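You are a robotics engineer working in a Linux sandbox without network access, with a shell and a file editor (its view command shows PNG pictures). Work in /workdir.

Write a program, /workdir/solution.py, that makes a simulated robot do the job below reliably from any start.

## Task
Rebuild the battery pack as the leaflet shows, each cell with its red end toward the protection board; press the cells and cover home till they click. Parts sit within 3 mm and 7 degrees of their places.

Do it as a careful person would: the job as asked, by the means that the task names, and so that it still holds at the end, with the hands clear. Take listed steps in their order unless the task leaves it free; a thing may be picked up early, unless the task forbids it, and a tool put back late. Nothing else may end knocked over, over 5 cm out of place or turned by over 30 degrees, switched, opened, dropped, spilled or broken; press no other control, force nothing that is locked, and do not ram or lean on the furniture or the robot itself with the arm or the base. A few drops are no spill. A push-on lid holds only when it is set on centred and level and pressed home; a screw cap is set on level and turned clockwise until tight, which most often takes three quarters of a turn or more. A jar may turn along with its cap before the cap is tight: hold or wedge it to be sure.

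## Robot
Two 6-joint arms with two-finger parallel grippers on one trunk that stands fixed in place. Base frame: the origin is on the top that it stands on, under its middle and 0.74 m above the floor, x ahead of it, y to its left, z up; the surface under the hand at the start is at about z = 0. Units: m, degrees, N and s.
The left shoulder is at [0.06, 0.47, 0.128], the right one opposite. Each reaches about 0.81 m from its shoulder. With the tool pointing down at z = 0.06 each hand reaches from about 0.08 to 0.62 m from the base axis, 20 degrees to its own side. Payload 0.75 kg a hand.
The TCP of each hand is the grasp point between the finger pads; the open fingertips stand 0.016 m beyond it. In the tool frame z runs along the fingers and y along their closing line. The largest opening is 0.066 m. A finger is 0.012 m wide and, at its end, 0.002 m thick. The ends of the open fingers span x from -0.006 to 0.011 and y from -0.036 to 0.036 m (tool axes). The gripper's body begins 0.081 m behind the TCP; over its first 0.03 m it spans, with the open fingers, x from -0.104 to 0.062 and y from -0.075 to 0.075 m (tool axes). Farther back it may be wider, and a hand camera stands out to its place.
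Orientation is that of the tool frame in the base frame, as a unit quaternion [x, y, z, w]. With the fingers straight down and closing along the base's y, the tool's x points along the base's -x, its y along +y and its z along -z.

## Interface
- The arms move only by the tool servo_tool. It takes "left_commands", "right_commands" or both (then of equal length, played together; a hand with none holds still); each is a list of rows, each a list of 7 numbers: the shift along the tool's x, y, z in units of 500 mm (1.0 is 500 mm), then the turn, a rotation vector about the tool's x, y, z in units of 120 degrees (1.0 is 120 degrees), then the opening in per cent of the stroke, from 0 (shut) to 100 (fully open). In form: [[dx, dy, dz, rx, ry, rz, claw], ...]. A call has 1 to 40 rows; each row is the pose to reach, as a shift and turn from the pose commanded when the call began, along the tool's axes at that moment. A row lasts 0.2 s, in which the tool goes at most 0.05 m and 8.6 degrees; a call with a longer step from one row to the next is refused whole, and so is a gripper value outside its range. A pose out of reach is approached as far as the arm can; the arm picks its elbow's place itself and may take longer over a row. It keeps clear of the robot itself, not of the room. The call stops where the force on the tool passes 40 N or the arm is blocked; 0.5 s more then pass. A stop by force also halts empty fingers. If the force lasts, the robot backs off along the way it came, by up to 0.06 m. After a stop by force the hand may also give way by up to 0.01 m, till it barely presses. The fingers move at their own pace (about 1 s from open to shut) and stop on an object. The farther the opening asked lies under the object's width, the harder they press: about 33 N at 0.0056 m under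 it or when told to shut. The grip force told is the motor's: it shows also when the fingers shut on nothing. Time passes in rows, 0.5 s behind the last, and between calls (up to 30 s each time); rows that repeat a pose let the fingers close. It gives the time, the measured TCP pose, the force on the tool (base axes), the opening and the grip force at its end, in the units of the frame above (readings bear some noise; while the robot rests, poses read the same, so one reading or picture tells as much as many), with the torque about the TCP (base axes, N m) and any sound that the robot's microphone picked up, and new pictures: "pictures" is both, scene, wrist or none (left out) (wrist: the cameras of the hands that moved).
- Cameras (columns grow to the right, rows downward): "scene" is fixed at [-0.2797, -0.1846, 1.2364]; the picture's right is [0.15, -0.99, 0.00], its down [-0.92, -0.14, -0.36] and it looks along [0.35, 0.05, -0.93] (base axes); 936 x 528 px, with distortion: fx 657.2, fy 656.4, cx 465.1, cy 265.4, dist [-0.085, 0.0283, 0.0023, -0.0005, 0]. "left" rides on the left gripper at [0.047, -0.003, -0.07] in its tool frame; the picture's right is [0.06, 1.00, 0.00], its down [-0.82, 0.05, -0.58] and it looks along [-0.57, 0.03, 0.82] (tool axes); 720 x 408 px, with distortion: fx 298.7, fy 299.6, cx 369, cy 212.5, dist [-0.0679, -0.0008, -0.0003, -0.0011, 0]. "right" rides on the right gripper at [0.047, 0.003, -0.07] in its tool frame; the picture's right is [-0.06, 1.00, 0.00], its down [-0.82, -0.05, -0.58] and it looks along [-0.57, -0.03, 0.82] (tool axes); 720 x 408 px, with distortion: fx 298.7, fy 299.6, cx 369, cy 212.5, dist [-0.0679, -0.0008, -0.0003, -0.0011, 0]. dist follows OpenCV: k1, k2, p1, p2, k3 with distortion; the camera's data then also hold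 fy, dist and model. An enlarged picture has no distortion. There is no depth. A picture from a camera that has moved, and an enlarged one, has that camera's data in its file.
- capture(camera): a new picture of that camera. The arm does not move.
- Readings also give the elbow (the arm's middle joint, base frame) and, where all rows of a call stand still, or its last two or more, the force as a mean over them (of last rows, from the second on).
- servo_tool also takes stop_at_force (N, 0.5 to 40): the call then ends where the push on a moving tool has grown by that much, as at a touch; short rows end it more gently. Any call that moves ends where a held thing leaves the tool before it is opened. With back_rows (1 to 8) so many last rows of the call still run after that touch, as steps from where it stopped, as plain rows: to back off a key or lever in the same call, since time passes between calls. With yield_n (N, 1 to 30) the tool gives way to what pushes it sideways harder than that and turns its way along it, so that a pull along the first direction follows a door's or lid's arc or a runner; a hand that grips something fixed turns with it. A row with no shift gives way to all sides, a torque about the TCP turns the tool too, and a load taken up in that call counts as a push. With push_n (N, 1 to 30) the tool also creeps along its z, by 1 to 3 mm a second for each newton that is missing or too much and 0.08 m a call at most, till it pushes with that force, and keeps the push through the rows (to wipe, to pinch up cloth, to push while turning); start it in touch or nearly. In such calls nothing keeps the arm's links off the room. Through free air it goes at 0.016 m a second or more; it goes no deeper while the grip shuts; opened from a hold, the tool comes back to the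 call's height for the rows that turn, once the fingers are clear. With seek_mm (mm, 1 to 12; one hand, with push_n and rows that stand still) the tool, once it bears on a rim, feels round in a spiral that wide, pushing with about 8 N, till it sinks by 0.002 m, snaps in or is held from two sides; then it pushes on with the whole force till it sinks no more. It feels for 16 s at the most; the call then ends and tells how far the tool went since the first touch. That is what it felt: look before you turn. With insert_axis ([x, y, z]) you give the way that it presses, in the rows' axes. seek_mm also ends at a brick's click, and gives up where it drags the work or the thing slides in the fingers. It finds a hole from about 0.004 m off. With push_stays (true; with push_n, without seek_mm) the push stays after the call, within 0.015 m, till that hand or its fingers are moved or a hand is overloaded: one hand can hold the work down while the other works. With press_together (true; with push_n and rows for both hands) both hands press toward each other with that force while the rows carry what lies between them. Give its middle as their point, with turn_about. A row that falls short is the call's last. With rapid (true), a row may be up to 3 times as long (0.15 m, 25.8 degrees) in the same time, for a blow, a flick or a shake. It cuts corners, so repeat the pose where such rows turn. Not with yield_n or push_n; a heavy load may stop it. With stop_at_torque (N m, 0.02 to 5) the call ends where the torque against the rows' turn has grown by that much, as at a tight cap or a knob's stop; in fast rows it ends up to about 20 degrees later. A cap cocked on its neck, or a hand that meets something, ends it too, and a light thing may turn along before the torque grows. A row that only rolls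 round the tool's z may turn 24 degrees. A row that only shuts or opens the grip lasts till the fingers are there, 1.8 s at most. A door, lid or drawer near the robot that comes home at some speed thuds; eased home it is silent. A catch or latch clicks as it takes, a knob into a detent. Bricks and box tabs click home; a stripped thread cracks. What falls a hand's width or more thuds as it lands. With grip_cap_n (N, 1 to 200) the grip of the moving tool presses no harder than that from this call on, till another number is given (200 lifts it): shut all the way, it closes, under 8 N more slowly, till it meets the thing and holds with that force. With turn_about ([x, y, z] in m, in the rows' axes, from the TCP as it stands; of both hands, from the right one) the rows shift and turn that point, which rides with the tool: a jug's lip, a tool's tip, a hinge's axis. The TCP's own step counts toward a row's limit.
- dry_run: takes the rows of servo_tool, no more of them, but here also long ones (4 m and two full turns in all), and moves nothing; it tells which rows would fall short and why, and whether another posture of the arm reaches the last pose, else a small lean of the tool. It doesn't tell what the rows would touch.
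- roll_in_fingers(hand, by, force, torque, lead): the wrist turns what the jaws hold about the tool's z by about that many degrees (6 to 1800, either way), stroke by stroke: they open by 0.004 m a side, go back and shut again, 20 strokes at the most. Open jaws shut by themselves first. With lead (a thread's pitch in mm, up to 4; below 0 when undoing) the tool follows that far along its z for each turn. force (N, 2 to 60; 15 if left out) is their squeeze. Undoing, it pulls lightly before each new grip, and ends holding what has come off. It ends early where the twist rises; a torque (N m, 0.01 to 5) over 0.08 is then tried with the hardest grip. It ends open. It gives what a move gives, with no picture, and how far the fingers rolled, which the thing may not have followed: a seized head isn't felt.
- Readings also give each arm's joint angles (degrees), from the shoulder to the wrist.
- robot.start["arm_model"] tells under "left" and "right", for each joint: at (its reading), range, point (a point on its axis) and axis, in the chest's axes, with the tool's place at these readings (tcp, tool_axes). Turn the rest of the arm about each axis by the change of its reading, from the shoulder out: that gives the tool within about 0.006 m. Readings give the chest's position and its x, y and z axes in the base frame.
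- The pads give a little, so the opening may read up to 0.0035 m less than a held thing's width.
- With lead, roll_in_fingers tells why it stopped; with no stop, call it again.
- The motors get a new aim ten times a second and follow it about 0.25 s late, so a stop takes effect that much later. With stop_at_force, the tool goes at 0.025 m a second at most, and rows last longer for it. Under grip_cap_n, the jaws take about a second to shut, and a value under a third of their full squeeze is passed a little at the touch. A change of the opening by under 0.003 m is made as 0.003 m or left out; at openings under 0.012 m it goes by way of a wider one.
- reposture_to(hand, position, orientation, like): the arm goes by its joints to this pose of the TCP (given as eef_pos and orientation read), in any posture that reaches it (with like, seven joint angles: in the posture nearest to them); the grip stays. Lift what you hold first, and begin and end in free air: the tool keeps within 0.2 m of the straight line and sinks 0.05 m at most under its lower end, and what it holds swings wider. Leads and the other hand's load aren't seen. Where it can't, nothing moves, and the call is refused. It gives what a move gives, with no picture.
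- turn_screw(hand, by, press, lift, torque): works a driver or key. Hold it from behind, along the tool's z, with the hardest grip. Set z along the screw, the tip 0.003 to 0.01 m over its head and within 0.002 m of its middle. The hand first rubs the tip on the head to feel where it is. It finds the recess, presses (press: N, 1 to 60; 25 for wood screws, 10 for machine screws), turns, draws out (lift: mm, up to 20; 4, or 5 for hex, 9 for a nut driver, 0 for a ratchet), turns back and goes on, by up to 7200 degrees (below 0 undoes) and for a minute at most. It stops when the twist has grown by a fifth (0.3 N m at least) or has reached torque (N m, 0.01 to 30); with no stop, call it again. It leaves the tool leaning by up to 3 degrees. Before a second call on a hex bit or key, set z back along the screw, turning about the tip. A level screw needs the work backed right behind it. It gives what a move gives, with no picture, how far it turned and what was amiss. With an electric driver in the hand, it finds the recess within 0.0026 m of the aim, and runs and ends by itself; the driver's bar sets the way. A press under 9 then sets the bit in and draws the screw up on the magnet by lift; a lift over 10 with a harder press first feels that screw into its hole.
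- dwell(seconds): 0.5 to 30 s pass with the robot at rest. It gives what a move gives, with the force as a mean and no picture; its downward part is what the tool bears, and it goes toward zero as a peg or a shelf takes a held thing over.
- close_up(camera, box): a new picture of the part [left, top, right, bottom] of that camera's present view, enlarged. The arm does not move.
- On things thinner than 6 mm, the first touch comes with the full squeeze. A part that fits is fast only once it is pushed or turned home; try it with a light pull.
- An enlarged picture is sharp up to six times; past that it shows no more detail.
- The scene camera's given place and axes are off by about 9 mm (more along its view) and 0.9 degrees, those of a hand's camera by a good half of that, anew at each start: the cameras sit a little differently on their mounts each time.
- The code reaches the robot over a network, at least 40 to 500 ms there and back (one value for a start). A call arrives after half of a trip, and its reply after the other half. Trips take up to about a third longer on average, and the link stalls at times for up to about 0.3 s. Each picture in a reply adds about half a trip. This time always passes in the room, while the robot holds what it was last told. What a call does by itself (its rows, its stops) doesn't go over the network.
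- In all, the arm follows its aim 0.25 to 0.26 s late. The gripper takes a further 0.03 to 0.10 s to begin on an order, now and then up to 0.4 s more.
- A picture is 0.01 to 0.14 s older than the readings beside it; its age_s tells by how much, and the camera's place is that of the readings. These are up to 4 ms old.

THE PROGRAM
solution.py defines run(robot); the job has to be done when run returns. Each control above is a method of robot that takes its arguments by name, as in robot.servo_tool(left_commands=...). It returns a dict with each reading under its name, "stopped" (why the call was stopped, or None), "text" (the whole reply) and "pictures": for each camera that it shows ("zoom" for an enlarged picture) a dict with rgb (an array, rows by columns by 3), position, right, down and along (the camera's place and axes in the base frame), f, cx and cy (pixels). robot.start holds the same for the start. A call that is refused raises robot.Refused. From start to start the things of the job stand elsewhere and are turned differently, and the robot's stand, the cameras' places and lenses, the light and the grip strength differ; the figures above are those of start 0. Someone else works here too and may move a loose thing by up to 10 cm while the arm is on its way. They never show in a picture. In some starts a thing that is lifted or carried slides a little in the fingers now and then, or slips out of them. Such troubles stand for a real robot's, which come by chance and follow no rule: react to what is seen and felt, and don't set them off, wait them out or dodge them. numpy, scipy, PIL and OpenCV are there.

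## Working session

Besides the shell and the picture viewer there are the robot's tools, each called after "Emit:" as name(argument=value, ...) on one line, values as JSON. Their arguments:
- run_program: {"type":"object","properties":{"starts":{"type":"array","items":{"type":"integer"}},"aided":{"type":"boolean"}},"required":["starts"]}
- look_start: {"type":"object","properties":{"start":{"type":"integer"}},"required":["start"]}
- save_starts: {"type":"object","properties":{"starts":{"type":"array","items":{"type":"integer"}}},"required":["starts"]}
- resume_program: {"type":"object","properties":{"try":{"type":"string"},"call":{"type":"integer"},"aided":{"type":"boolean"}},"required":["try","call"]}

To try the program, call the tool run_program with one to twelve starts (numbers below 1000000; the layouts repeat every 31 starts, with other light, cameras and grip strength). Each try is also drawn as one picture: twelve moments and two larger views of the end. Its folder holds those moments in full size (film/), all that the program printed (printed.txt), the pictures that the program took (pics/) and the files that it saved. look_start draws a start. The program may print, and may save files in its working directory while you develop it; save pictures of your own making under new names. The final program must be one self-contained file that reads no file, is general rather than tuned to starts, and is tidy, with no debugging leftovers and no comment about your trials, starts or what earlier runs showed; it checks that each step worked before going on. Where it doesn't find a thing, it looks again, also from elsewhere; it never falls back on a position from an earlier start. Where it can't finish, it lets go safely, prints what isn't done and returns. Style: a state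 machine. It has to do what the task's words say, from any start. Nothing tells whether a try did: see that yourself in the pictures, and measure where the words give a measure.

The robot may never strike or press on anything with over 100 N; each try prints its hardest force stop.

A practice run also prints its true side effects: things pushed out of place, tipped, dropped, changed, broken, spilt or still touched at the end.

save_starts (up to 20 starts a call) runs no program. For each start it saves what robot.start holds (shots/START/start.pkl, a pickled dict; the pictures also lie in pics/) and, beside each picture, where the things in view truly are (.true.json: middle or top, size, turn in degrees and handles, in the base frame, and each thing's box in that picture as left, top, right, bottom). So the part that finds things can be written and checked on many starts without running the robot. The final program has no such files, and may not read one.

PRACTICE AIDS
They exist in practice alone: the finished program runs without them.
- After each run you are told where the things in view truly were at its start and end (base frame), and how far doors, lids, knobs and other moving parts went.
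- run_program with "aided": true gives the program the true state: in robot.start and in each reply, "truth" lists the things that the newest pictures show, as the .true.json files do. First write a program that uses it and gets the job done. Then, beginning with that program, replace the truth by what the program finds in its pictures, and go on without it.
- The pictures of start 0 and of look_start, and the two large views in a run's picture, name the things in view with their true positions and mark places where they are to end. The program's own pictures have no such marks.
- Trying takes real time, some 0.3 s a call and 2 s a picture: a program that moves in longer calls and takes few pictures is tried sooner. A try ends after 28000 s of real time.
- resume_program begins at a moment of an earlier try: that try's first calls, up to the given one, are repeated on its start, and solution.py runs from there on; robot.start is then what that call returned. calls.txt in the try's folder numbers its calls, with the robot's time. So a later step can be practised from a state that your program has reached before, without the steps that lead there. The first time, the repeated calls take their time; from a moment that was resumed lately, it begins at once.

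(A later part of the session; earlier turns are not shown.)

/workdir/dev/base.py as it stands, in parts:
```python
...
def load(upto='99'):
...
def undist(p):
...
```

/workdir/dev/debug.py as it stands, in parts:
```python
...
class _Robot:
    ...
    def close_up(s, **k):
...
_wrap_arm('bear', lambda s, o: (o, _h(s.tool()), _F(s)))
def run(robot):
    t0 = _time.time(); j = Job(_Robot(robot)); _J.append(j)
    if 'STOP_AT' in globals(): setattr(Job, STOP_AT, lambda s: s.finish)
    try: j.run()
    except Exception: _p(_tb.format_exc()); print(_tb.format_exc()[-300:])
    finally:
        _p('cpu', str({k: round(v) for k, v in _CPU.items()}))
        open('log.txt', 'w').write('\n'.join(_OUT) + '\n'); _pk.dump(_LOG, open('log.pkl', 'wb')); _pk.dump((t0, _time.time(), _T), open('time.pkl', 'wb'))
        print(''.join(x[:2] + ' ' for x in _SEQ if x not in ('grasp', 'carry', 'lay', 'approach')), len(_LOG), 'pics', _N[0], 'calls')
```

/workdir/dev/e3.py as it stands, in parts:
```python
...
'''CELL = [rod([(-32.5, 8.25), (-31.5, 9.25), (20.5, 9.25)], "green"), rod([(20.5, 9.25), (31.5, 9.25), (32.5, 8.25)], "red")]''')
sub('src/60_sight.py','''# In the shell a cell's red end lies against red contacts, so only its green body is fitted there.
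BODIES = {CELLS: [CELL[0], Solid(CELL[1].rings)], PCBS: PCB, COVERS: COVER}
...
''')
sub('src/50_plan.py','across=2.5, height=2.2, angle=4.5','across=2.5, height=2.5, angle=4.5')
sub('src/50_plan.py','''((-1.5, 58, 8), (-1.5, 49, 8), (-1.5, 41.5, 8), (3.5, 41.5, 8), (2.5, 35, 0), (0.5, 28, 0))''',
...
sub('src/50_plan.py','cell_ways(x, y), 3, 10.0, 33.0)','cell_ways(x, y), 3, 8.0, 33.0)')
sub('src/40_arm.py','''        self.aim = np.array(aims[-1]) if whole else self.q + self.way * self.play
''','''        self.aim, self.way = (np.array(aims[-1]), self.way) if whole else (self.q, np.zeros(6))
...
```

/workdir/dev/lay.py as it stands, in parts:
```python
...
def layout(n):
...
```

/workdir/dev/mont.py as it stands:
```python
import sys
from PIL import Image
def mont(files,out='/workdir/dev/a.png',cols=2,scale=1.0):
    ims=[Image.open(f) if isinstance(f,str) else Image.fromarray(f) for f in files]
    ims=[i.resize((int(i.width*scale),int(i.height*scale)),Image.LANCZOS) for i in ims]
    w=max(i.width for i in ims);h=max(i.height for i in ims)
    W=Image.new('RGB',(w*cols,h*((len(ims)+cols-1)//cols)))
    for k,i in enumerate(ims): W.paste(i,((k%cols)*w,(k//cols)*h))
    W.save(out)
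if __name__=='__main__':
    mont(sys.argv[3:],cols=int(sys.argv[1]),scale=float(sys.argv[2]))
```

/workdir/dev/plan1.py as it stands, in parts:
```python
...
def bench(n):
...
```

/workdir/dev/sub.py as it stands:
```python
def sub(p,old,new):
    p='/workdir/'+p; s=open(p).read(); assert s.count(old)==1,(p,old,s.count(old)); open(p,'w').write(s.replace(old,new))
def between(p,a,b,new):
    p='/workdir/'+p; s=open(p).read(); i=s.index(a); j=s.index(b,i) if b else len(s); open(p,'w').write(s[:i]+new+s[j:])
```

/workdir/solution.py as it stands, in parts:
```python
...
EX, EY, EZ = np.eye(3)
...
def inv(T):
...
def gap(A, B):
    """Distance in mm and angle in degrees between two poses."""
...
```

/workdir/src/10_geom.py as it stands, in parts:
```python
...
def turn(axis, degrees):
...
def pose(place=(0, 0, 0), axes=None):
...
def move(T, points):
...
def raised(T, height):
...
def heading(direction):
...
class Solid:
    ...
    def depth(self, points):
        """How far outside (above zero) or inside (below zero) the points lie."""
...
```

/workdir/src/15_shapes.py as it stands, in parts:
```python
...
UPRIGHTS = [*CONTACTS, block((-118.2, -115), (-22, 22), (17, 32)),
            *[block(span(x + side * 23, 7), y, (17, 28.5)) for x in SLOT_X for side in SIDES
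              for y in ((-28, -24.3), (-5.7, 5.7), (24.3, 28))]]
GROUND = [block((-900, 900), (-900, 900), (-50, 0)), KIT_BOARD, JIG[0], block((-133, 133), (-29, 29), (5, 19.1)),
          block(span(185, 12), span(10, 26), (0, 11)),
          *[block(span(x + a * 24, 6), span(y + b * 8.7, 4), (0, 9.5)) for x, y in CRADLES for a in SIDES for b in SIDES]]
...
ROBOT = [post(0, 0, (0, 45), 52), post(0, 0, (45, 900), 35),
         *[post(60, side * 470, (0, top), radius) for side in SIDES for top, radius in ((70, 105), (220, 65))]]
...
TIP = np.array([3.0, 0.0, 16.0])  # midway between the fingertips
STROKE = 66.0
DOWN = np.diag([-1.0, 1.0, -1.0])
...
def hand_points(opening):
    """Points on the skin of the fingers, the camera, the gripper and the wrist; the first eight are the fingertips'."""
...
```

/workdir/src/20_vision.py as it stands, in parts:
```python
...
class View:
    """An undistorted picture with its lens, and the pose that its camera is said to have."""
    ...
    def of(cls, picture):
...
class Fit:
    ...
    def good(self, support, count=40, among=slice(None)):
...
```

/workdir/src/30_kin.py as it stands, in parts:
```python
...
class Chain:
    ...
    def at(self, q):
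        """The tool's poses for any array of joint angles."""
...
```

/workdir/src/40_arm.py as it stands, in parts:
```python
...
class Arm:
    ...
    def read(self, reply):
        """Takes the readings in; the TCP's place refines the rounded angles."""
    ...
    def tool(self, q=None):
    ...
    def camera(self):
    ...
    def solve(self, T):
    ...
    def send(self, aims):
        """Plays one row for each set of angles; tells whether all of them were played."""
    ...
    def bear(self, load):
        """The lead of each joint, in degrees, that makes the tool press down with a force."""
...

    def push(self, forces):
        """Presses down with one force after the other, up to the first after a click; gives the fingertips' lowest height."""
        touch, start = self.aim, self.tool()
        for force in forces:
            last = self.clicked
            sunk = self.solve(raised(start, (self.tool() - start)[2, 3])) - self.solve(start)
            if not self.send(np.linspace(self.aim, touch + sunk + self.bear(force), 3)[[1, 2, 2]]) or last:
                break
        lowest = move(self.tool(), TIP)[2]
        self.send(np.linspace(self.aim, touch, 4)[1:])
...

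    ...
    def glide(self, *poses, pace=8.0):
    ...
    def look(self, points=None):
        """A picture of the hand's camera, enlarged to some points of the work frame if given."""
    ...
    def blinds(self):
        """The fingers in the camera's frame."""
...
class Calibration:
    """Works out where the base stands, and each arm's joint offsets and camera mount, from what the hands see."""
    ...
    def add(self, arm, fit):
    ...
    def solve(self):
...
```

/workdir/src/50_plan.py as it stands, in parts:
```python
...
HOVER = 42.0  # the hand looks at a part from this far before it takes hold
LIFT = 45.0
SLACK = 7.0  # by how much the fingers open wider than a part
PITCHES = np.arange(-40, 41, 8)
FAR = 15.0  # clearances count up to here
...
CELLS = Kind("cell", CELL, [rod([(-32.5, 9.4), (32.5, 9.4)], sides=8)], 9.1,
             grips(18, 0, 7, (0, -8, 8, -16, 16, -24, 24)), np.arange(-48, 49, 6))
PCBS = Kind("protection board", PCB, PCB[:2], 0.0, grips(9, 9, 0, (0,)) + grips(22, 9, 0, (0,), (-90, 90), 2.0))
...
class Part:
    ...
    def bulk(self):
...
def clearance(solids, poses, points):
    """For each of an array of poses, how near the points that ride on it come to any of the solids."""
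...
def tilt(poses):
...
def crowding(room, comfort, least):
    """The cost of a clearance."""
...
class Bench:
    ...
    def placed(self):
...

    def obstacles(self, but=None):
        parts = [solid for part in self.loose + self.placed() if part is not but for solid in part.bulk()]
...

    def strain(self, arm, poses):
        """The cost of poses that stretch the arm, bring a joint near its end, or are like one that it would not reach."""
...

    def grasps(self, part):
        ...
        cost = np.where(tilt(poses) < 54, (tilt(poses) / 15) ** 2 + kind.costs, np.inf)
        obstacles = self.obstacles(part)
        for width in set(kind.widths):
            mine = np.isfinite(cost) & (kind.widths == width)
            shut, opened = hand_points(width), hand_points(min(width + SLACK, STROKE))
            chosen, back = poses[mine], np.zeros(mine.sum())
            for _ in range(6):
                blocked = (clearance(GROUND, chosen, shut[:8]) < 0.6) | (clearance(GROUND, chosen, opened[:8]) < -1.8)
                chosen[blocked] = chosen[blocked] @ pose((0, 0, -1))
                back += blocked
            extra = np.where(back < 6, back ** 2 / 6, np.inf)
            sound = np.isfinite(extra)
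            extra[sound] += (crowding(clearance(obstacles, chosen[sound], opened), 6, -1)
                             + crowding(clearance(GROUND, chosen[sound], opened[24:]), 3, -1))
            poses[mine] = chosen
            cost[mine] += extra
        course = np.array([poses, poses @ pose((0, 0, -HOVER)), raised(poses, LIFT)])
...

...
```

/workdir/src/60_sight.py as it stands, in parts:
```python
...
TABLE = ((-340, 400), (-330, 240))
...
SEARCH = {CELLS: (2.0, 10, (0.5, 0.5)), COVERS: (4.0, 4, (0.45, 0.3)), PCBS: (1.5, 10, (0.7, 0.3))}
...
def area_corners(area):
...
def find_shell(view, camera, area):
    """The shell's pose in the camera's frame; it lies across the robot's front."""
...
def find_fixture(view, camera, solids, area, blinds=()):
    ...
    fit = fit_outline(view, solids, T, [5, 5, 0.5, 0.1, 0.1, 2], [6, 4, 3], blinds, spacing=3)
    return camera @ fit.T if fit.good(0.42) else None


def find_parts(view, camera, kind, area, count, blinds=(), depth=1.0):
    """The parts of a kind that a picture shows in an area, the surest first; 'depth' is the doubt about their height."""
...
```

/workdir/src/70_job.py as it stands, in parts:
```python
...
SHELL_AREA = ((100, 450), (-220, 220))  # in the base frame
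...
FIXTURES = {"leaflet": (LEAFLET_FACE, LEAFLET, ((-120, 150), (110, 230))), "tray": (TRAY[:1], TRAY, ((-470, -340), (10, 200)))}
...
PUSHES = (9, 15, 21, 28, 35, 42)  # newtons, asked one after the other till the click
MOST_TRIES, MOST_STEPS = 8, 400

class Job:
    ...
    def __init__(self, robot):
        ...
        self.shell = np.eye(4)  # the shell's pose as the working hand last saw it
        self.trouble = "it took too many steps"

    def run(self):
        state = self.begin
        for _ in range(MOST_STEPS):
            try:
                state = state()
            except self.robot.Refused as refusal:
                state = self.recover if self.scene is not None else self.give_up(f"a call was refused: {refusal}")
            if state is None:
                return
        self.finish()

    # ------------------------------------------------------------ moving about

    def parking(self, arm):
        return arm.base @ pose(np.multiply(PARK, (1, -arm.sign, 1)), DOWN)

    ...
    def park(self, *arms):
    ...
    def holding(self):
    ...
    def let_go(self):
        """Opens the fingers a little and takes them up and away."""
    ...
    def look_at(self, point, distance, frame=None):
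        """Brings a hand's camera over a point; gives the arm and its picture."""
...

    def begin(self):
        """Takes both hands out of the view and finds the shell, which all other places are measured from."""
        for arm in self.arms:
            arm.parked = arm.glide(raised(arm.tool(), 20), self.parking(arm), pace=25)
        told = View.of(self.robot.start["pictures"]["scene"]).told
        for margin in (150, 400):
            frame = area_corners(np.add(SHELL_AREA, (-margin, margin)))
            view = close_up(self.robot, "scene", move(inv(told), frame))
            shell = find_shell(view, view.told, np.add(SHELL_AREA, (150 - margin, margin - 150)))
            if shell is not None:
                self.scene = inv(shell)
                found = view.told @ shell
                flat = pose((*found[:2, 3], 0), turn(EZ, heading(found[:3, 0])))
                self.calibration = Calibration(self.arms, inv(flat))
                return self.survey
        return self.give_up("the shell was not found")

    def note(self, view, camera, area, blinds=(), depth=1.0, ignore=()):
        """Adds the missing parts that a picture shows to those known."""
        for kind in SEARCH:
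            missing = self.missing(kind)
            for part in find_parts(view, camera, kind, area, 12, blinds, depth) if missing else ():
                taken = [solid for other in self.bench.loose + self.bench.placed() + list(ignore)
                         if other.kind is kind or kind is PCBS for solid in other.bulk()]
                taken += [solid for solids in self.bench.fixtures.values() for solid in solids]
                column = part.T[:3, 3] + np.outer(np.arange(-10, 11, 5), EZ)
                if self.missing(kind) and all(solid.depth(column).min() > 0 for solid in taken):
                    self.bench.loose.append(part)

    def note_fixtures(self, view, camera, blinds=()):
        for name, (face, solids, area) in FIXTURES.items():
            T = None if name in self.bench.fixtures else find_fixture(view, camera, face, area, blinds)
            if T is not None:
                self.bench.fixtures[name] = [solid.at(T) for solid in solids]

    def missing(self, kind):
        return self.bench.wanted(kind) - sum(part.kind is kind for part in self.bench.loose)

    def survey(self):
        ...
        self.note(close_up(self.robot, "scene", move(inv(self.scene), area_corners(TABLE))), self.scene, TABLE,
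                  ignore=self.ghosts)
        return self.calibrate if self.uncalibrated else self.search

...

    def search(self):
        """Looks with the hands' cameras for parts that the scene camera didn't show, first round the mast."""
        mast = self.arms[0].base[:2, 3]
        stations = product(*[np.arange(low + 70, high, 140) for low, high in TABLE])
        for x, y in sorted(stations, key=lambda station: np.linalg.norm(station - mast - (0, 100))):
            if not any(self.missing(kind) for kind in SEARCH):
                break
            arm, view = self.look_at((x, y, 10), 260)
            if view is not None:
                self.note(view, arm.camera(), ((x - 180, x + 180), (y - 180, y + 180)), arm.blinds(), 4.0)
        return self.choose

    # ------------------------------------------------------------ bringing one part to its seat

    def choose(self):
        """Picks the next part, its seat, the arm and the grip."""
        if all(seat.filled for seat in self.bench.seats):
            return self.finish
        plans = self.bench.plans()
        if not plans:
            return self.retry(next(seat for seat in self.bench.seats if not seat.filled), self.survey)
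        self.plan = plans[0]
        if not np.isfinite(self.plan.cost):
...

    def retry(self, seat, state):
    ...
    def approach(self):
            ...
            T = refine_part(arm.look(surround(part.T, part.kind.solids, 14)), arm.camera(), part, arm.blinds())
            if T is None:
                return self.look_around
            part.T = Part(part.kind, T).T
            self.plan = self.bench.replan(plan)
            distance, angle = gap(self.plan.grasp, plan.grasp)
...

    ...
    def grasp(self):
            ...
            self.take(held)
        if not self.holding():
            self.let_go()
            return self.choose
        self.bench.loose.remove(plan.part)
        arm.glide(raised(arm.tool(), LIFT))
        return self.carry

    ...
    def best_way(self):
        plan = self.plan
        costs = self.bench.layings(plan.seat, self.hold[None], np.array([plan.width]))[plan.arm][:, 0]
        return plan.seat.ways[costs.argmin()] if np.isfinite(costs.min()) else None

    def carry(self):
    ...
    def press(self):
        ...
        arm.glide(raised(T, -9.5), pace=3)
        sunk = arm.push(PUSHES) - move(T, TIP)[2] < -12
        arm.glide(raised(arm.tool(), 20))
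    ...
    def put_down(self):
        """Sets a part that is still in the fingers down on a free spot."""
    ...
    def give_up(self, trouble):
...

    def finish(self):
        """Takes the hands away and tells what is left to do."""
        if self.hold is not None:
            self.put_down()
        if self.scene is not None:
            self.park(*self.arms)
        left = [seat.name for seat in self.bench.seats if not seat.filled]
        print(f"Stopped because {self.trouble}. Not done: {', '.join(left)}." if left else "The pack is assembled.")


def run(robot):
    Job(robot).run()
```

View /workdir/dev/a.png

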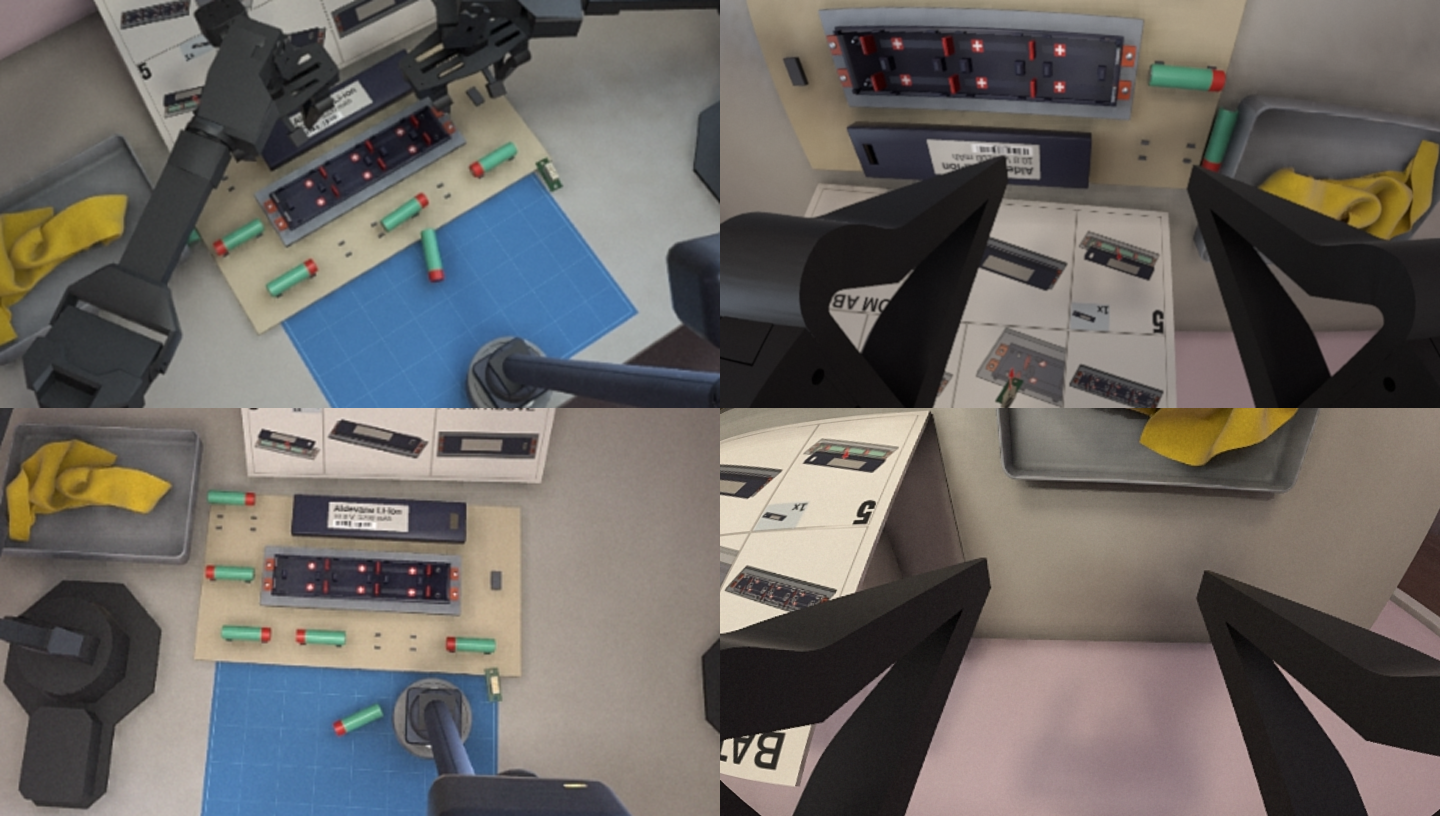

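```bash
cd /workdir/dev; cat > e4.py <<'EOF'
from sub import *
between('src/50_plan.py','    def obstacles(self','    def strain','''    def firm(self):
        """What a hand must never touch on its way."""
        parts = [solid for part in self.placed() for solid in part.bulk()]
        return parts + self.fixtures.get("leaflet", []) + UPRIGHTS + [solid.at(self.arms[0].base) for solid in ROBOT]

    def yielding(self, but=None):
        """What a finger may edge aside a little, where there is no other way to a part."""
        return [solid for part in self.loose if part is not but for solid in part.bulk()] + self.fixtures.get("tray", [])

    def obstacles(self, but=None):
        return self.firm() + self.yielding(but)

''')
between('src/50_plan.py','        obstacles = self.obstacles(part)','            poses[mine] = chosen','''        for width in set(kind.widths):
            mine = np.isfinite(cost) & (kind.widths == width)
            shut, opened = hand_points(width), hand_points(min(width + SLACK, STROKE))
            chosen, back = poses[mine], np.zeros(mine.sum())
            for _ in range(kind.shallowest + 1):
                blocked = (clearance(GROUND, chosen, shut[:8]) < 0.6) | (clearance(GROUND, chosen, opened[:8]) < -1.8)
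                chosen[blocked] = chosen[blocked] @ pose((0, 0, -1))
                back += blocked
            extra = np.where(back > kind.shallowest, np.inf, back ** 2 / 6 + 5 * np.maximum(back - 5, 0))
            sound = np.isfinite(extra)
            for solids, points, comfort, least in ((self.firm(), opened, 6, -1), (self.yielding(part), opened, 6, -9),
                                                   (GROUND, opened[24:], 3, -1)):
                extra[sound] += crowding(clearance(solids, chosen[sound], points), comfort, least)
''')
s=open('/workdir/src/50_plan.py').read().replace('kind.shallowest','SHALLOWEST').replace('''PITCHES =''','''SHALLOWEST = 9  # by how much a grip may stay short of its full depth
PITCHES =''').replace('np.arange(-48, 49, 6))','np.arange(-54, 55, 6))'); open('/workdir/src/50_plan.py','w').write(s)
EOF
python e4.py; python plan1.py 4 29 11 25 27; python - <<'EOF'
from plan1 import *
B=bench(29); p=[x for x in B.loose if x.T[1,3]<-180][0]; B.loose=[p]; a=B.arms[1]
kind=p.kind; poses=p.T@kind.leans[:,None]@kind.grips
room=a.chain.room(a.solve(poses)); ok=room>1
print(ok.sum(), np.sort(tilt(poses)[ok])[:10])
for i,j in np.argwhere(ok&(tilt(poses)<56)):
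    T=poses[i,j]; o=hand_points(25)
    print(i*6-54,j//77,PITCHES[j//7%11],j%7,tilt(T).round(),room[i,j].round(1),a.chain.room(a.solve(np.array([T@pose((0,0,-HOVER)),raised(T,LIFT)]))),clearance(GROUND,T[None],o[:8]),clearance(GROUND,T[None],o[24:]),clearance(B.firm(),T[None],o))
EOF
```

```text
4 17.0s r0/t0 r1/t0 l1/t0 l1/t0 r1/t0 l1/t8 l22/t30(-231,58 z3.0) r1/t8
29 18.0s r23/t32(182,-134 z-7.6) l1/t0 l1/t0 r4/t20 l1/t6 l2/t14 l31/t48(5,-187 z0.0) l0/t0
11 15.9s r0/t0 r1/t0 l1/t0 l1/t0 l2/t10 l5/t20 r11/t34(131,-214 z2.0) r0/t0
25 16.6s r0/t0 l1/t0 l1/t0 r1/t6 r1/t10 l7/t30(-141,-168 z3.0) r11/t37(89,-215 z2.0) r0/t0
27 17.0s r0/t0 l1/t0 l1/t0 r1/t0 l4/t17 r8/t29(-11,-160 z3.0) r11/t37(39,-190 z2.0) r0/t0
127 [48.  48.  48.  48.5 48.5 48.5 48.5 48.5 48.5 48.5]
48 0 -32 1 55.0 1.1 [4.58 1.11] [-7.15] [-16.59] [-7.09]
48 0 -32 3 55.0 1.4 [4.41 1.44] [-7.15] [-16.59] [-7.09]
48 0 -32 5 55.0 1.7 [4.23 1.75] [-7.15] [-16.59] [-3.36]
48 0 -24 0 52.0 1.6 [5.44 1.57] [-7.04] [-12.22] [-1.92]
48 0 -24 1 52.0 1.9 [5.28 1.91] [-7.04] [-12.22] [0.2]
48 0 -24 2 52.0 1.2 [5.6  1.21] [-7.04] [-12.22] [-1.92]
48 0 -24 3 52.0 2.2 [5.12 2.25] [-7.04] [-12.22] [1.24]
48 0 -24 5 52.0 2.6 [4.95 2.57] [-7.04] [-12.22] [0.97]
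48 0 -16 0 50.0 1.8 [6.29 1.81] [-6.83] [-4.73] [7.02]
48 0 -16 1 50.0 2.2 [6.13 2.17] [-6.83] [-4.73] [4.28]
48 0 -16 2 50.0 1.4 [6.44 1.42] [-6.83] [-4.73] [8.98]
48 0 -16 3 50.0 2.5 [5.97 2.52] [-6.83] [-4.73] [6.55]
48 0 -16 4 50.0 1.0 [6.6  1.02] [-6.83] [-4.73] [9.16]
48 0 -16 5 50.0 2.9 [5.8  2.86] [-6.83] [-4.73] [4.57]
48 0 -8 0 49.0 1.3 [7.36 1.34] [-6.51] [-2.59] [6.93]
48 0 -8 1 49.0 1.8 [7.2  1.75] [-6.51] [-2.59] [5.46]
48 0 -8 3 49.0 2.1 [7.04 2.14] [-6.51] [-2.59] [3.41]
48 0 -8 5 49.0 2.5 [6.87 2.51] [-6.51] [-2.59] [0.26]
48 0 0 5 48.0 1.4 [8.28 1.36] [-6.09] [-1.85] [4.27]
48 1 0 3 48.0 1.3 [8.91 1.27] [-6.09] [-2.15] [5.06]
48 1 0 5 48.0 1.7 [9.15 1.68] [-6.09] [-5.61] [2.56]
48 1 8 0 49.0 1.5 [8.96 1.51] [-6.51] [-2.78] [5.5]
48 1 8 1 49.0 1.9 [9.19 1.91] [-6.51] [-2.78] [6.82]
48 1 8 2 49.0 1.1 [8.72 1.1 ] [-6.51] [-2.78] [9.13]
48 1 8 3 49.0 2.3 [9.41 2.29] [-6.51] [-2.78] [-0.31]
48 1 8 5 49.0 2.6 [9.62 2.65] [-6.51] [-2.78] [1.18]
48 1 16 0 50.0 1.8 [8.65 1.81] [-6.83] [-11.42] [6.2]
48 1 16 1 50.0 2.2 [8.87 2.17] [-6.83] [-11.42] [3.26]
48 1 16 2 50.0 1.4 [8.43 1.43] [-6.83] [-11.42] [7.01]
48 1 16 3 50.0 2.5 [9.07 2.52] [-6.83] [-11.42] [6.13]
48 1 16 4 50.0 1.0 [8.19 1.04] [-6.83] [-11.42] [5.93]
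48 1 16 5 50.0 2.8 [9.27 2.85] [-6.83] [-11.42] [1.94]
48 1 24 0 52.0 1.4 [7.68 1.44] [-7.04] [-20.84] [-2.29]
48 1 24 1 52.0 1.8 [7.89 1.78] [-7.04] [-20.84] [0.18]
48 1 24 2 52.0 1.1 [7.45 1.08] [-7.04] [-20.84] [-3.13]
48 1 24 3 52.0 2.1 [8.1  2.11] [-7.04] [-20.84] [2.24]
48 1 24 5 52.0 2.4 [8.3  2.43] [-7.04] [-20.84] [-0.52]
48 1 32 3 55.0 1.2 [6.64 1.2 ] [-7.15] [-18.] [-1.36]
48 1 32 5 55.0 1.5 [6.85 1.52] [-7.15] [-18.] [-4.23]
54 0 -16 0 56.0 4.7 [8.07 4.71] [-7.09] [-10.38] [10.1]
54 0 -16 1 56.0 5.0 [7.89 5.02] [-7.09] [-10.38] [10.1]
54 0 -16 2 56.0 4.4 [8.26 4.39] [-7.09] [-10.38] [10.93]
54 0 -16 3 56.0 5.3 [7.7  5.32] [-7.09] [-10.38] [10.25]
54 0 -16 4 56.0 4.1 [8.44 4.06] [-7.09] [-10.38] [13.41]
54 0 -16 5 56.0 5.6 [7.5 5.6] [-7.09] [-10.38] [6.62]
54 0 -16 6 56.0 3.7 [8.63 3.71] [-7.09] [-10.38] [15.]
54 0 -8 0 54.0 4.6 [9.31 4.58] [-6.81] [-9.12] [5.87]
54 0 -8 1 54.0 4.9 [9.11 4.92] [-6.81] [-9.12] [4.92]
54 0 -8 2 54.0 4.2 [9.5  4.23] [-6.81] [-9.12] [9.51]
54 0 -8 3 54.0 5.2 [8.91 5.24] [-6.81] [-9.12] [3.95]
54 0 -8 4 54.0 3.9 [9.69 3.86] [-6.81] [-9.12] [13.14]
54 0 -8 5 54.0 5.5 [8.72 5.55] [-6.81] [-9.12] [3.65]
54 0 -8 6 54.0 3.5 [9.88 3.47] [-6.81] [-9.12] [15.]
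54 0 0 0 54.0 3.6 [10.9   3.55] [-6.44] [-3.81] [13.02]
54 0 0 1 54.0 3.9 [10.69  3.95] [-6.44] [-3.81] [5.89]
54 0 0 2 54.0 3.1 [11.1   3.14] [-6.44] [-3.81] [15.]
54 0 0 3 54.0 4.3 [10.49  4.32] [-6.44] [-3.81] [-0.83]
54 0 0 4 54.0 2.7 [10.91  2.7 ] [-6.44] [-3.78] [13.7]
54 0 0 5 54.0 4.7 [10.28  4.68] [-6.44] [-3.81] [1.37]
54 0 0 6 54.0 2.2 [10.48  2.24] [-6.44] [-3.78] [15.]
54 0 8 0 54.0 1.4 [9.92 1.37] [-6.81] [-8.04] [9.2]
54 0 8 1 54.0 1.9 [10.34  1.86] [-6.81] [-8.04] [15.]
54 0 8 3 54.0 2.3 [10.76  2.33] [-6.81] [-8.04] [15.]
54 0 8 5 54.0 2.8 [11.19  2.77] [-6.81] [-8.04] [9.61]
54 1 -8 0 54.0 2.0 [10.24  1.95] [-6.81] [-5.68] [4.55]
54 1 -8 1 54.0 2.4 [10.66  2.42] [-6.81] [-5.68] [1.13]
54 1 -8 2 54.0 1.5 [9.82 1.46] [-6.81] [-5.68] [7.54]
54 1 -8 3 54.0 2.9 [11.09  2.86] [-6.81] [-5.68] [-0.16]
54 1 -8 5 54.0 3.3 [11.52  3.28] [-6.81] [-9.12] [0.29]
54 1 0 0 54.0 3.9 [12.11  3.86] [-6.44] [-3.81] [6.94]
54 1 0 1 54.0 4.2 [12.55  4.24] [-6.44] [-3.81] [2.33]
54 1 0 2 54.0 3.5 [11.68  3.47] [-6.44] [-3.81] [5.87]
54 1 0 3 54.0 4.6 [12.99  4.6 ] [-6.44] [-3.81] [-1.05]
54 1 0 4 54.0 3.0 [11.24  3.05] [-6.44] [-3.81] [-1.26]
54 1 0 5 54.0 4.9 [13.18  4.94] [-6.44] [-4.33] [1.52]
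54 1 0 6 54.0 2.6 [10.82  2.61] [-6.44] [-3.78] [1.37]
54 1 8 0 54.0 4.7 [12.81  4.68] [-6.81] [-11.96] [4.48]
54 1 8 1 54.0 5.0 [12.96  5.01] [-6.81] [-11.96] [7.15]
54 1 8 2 54.0 4.3 [12.66  4.34] [-6.81] [-11.96] [8.11]
54 1 8 3 54.0 5.3 [13.1   5.32] [-6.81] [-11.96] [3.98]
54 1 8 4 54.0 4.0 [12.51  3.98] [-6.81] [-11.96] [7.58]
54 1 8 5 54.0 5.6 [13.23  5.62] [-6.81] [-11.96] [3.98]
54 1 8 6 54.0 3.6 [12.34  3.6 ] [-6.81] [-11.96] [7.58]
54 1 16 0 56.0 4.6 [12.04  4.64] [-7.09] [-18.16] [11.08]
54 1 16 1 56.0 4.9 [12.19  4.95] [-7.09] [-18.16] [11.08]
54 1 16 2 56.0 4.3 [11.89  4.33] [-7.09] [-18.16] [11.08]
54 1 16 3 56.0 5.2 [12.33  5.24] [-7.09] [-18.16] [8.47]
54 1 16 4 56.0 4.0 [11.73  4.  ] [-7.09] [-18.16] [13.84]
54 1 16 5 56.0 5.5 [12.47  5.52] [-7.09] [-18.16] [2.31]
54 1 16 6 56.0 3.6 [11.56  3.65] [-7.09] [-18.16] [10.32]
```

```bash
cd /workdir/dev; cat > e5.py <<'EOF'
from sub import *
J='src/70_job.py'
between(J,'    def run(self):','    # ------------------------------------------------------------ moving','''    def run(self):
        state = self.begin
        while state is not None:
            try:
                state = state()
            except self.robot.Refused:
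                self.refusals += 1
                if self.refusals > 2 * MOST_REFUSALS:
                    state = self.report
                elif self.refusals > MOST_REFUSALS or self.scene is None:
                    state = self.give_up("the robot refused its orders")
                else:
                    state = self.recover

''')
sub(J,'MOST_TRIES, MOST_STEPS = 8, 400','MOST_TRIES, MOST_SEARCHES, MOST_REFUSALS = 8, 3, 4')
sub(J,'''        self.trouble = "it took too many steps"
''','''        self.searches = self.refusals = 0
        self.trouble = None
''')
between(J,'    def begin(self):','    def note_fixtures','''    def begin(self):
        """Takes both hands out of the view and finds the shell, which all other places are measured from."""
        for arm in self.arms:
            arm.parked = arm.glide(raised(arm.tool(), 20), self.parking(arm), pace=25)
        told = View.of(self.robot.start["pictures"]["scene"]).told
        for view in self.overviews(told):
            shell = find_shell(view, view.told, SHELL_AREA)
            if shell is not None:
                shell = view.told @ shell
                self.scene = inv(shell) @ told
                self.calibration = Calibration(self.arms, inv(pose((*shell[:2, 3], 0), turn(EZ, heading(shell[:3, 0])))))
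                return self.survey
        return self.give_up("the shell was not found")

    def overviews(self, told):
        """Pictures of where the shell may stand: the scene camera's, then those of the hands from above."""
        for margin in (150, 400):
            yield close_up(self.robot, "scene", move(inv(told), area_corners(np.add(SHELL_AREA, (-margin, margin)))))
        for arm, y in product(self.arms, (200, 80)):
            arm.glide(pose((200, -arm.sign * y, 250), DOWN), pace=25)
            view = arm.look()
            arm.parked = arm.glide(self.parking(arm), pace=25)
            yield view

    def note(self, view, camera, area, blinds=(), depth=1.0, ghosts=()):
        """Adds the missing parts that a picture shows to those known."""
        for kind in SEARCH:
            for part in find_parts(view, camera, kind, area, 12, blinds, depth) if self.missing(kind) else ():
                taken = [solid for other in self.bench.loose + self.bench.placed()
                         if other.kind is kind or kind is PCBS for solid in other.bulk()]
                taken += [solid for solids in self.bench.fixtures.values() for solid in solids]
                column = part.T[:3, 3] + np.outer(np.arange(-10, 11, 5), EZ)
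                known = any(solid.depth(column).min() < 0 for solid in taken)
                false = any(ghost.kind is kind and gap(ghost.T, part.T)[0] < 5 for ghost in ghosts)
                if self.missing(kind) and not known and not false:
                    self.bench.loose.append(part)

''')
sub(J,'ignore=self.ghosts)','ghosts=self.ghosts)')
between(J,'    def search(self):','    # ------------------------------------------------------------ bringing','''    def search(self):
        """Looks with the hands' cameras for things that the scene camera didn't show; for parts first round the mast."""
        for name, (_, _, area) in FIXTURES.items():
            arm, view = (None, None) if name in self.bench.fixtures else self.look_at((*np.mean(area, 1), 0), 350)
            if view is not None:
                self.note_fixtures(view, arm.camera(), arm.blinds())
        mast = self.arms[0].base[:2, 3]
        stations = product(*[np.arange(low + 70, high, 140) for low, high in TABLE])
        for x, y in sorted(stations, key=lambda station: np.linalg.norm(station - mast - (0, 100))):
            if not any(self.missing(kind) for kind in SEARCH):
                return self.choose
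            arm, view = self.look_at((x, y, 10), 260)
            if view is not None:
                self.note(view, arm.camera(), ((x - 180, x + 180), (y - 180, y + 180)), arm.blinds(), 4.0)
        self.ghosts, self.searches = [], self.searches + 1
        return self.choose

''')
sub(J,'''            return self.retry(next(seat for seat in self.bench.seats if not seat.filled), self.survey)
''','''            return self.survey if self.searches < MOST_SEARCHES else self.give_up("a part was not found")
''')
sub(J,'''            if T is None:
                return self.look_around
''','''            if T is None:
                self.bench.barred.append((arm, plan.grasp))
                return self.look_around
''')
sub(J,'''        if not self.holding():
            self.let_go()
            return self.choose
''','''        if not self.holding():
            self.bench.barred.append((arm, plan.grasp))
            self.let_go()
            return self.choose
''')
sub(J,'''[plan.arm][:, 0]
''','''[plan.arm][:, 0]
        costs += [gap(plan.arm.tool(), way[0] @ self.hold)[1] / 90 for way in plan.seat.ways]
''')
sub(J,'''arm.push(PUSHES) - move(T, TIP)[2] < -12''','''arm.push(PUSHES, move(T, TIP)[2] - 7) < move(T, TIP)[2] - 12''')
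between(J,'    def finish(self):','def run(robot)','''    def finish(self):
        """Lets go of everything and takes the hands away."""
        if self.hold is not None:
            self.put_down()
        if self.scene is not None:
            self.park(*self.arms)
        return self.report

    def report(self):
        left = [seat.name for seat in self.bench.seats if not seat.filled]
        print(f"Stopped because {self.trouble}. Not done: {', '.join(left)}." if left else "The pack is assembled.")


''')
between('src/40_arm.py','    def push(self','        lowest =','''    def push(self, forces, jammed):
        """Presses down with one force after the other, up to the first after a click, but only lightly while the
        fingertips stay above the height 'jammed'. Gives the height that they came down to."""
        touch, start = self.aim, self.tool()
        for force in forces:
            last = self.clicked
            sunk = self.solve(raised(start, (self.tool() - start)[2, 3])) - self.solve(start)
            whole = self.send(np.linspace(self.aim, touch + sunk + self.bear(force), 3)[[1, 2, 2]])
            if last or not whole or (force > 20 and move(self.tool(), TIP)[2] > jammed):
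                break
''')
sub('src/60_sight.py','fit.good(0.42)','fit.good(0.38)')
EOF
python e5.py; cat t21.py; sed -i 's/MAX_CALLS., 520/MAX_CALLS'"'"', 750/' debug.py; grep -n MAX_CALLS debug.py; ./build.sh
```

```text
from base import *
from lay import layout
C=dict(pickle.load(open('cams.pkl','rb')))
def ff(view,camera,solids,area):
    area=np.array(area,float); fits=[]
    for pitch in (3,5):
        T=slide(view,solids,inv(camera)@pose((*area.mean(1),0)),np.ptp(area,axis=1)/2,np.arange(-9,9.1,1.5),pitch=pitch)
        fits.append(fit_outline([view],solids,T,[5,5,.5,.1,.1,2],[6,4,3],spacing=3))
    return fits
for n in range(34):
    st=pickle.load(open(f'../shots/{n}/start.pkl','rb')); v=undist(st['pictures']['scene']); l=layout(n); o=[]; t=time.time()
    for sol,area,tr in ((TRAY[:1],FIXTURES["tray"][2],l['tray'][:2,3]),(LEAFLET_FACE,FIXTURES["leaflet"][2],l['leaflet'][:2,3]-(0,96.5))):
        o.append(' '.join('%.2f %-12s'%(f.support,((C[n]@f.T)[:2,3]-tr).round()) for f in ff(v,C[n],sol,area)))
    print('%2d %-42s %s'%(n,*o),round(time.time()-t,1))
15:        if _N[0] > globals().get('MAX_CALLS', 750): raise RuntimeError('dev cap')
```

```bash
cd /workdir/dev; python - <<'EOF'
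from base import *
from lay import layout
for n in range(12):
    st=pickle.load(open(f'../shots/{n}/start.pkl','rb')); l=layout(n); o=[]
    for c in ('left','right'):
        v=undist(st['pictures'][c]); T=find_shell(v,v.told,SHELL_AREA)
        seen=[t for t in json.load(open(f'../shots/{n}/pics/000_{c}.true.json'))['things'] if 'shell' in t['name']]
        o.append((bool(seen),None if T is None else ((v.told@T)[:3,3]-inv(l['Bw'])[:3,3]).round()))
    print(n,o)
EOF
cd ..
```

```text
0 [(True, array([ -2., -17.,  -7.])), (True, None)]
1 [(True, array([11.,  1., -9.])), (True, None)]
2 [(True, array([ 11., -10.,   2.])), (True, None)]
3 [(True, None), (True, array([ 7., -7., -0.]))]
4 [(True, None), (True, array([-10.,  18.,   4.]))]
5 [(True, None), (True, None)]
6 [(True, None), (True, None)]
7 [(True, array([-5.,  9., -4.])), (True, None)]
8 [(True, None), (True, array([ 12.,  -6., -12.]))]
9 [(True, array([ -3., -10.,  -1.])), (True, array([ 44., -18.,  -5.]))]
10 [(True, None), (True, array([-23.,  -7.,  -6.]))]
11 [(True, None), (True, None)]
```

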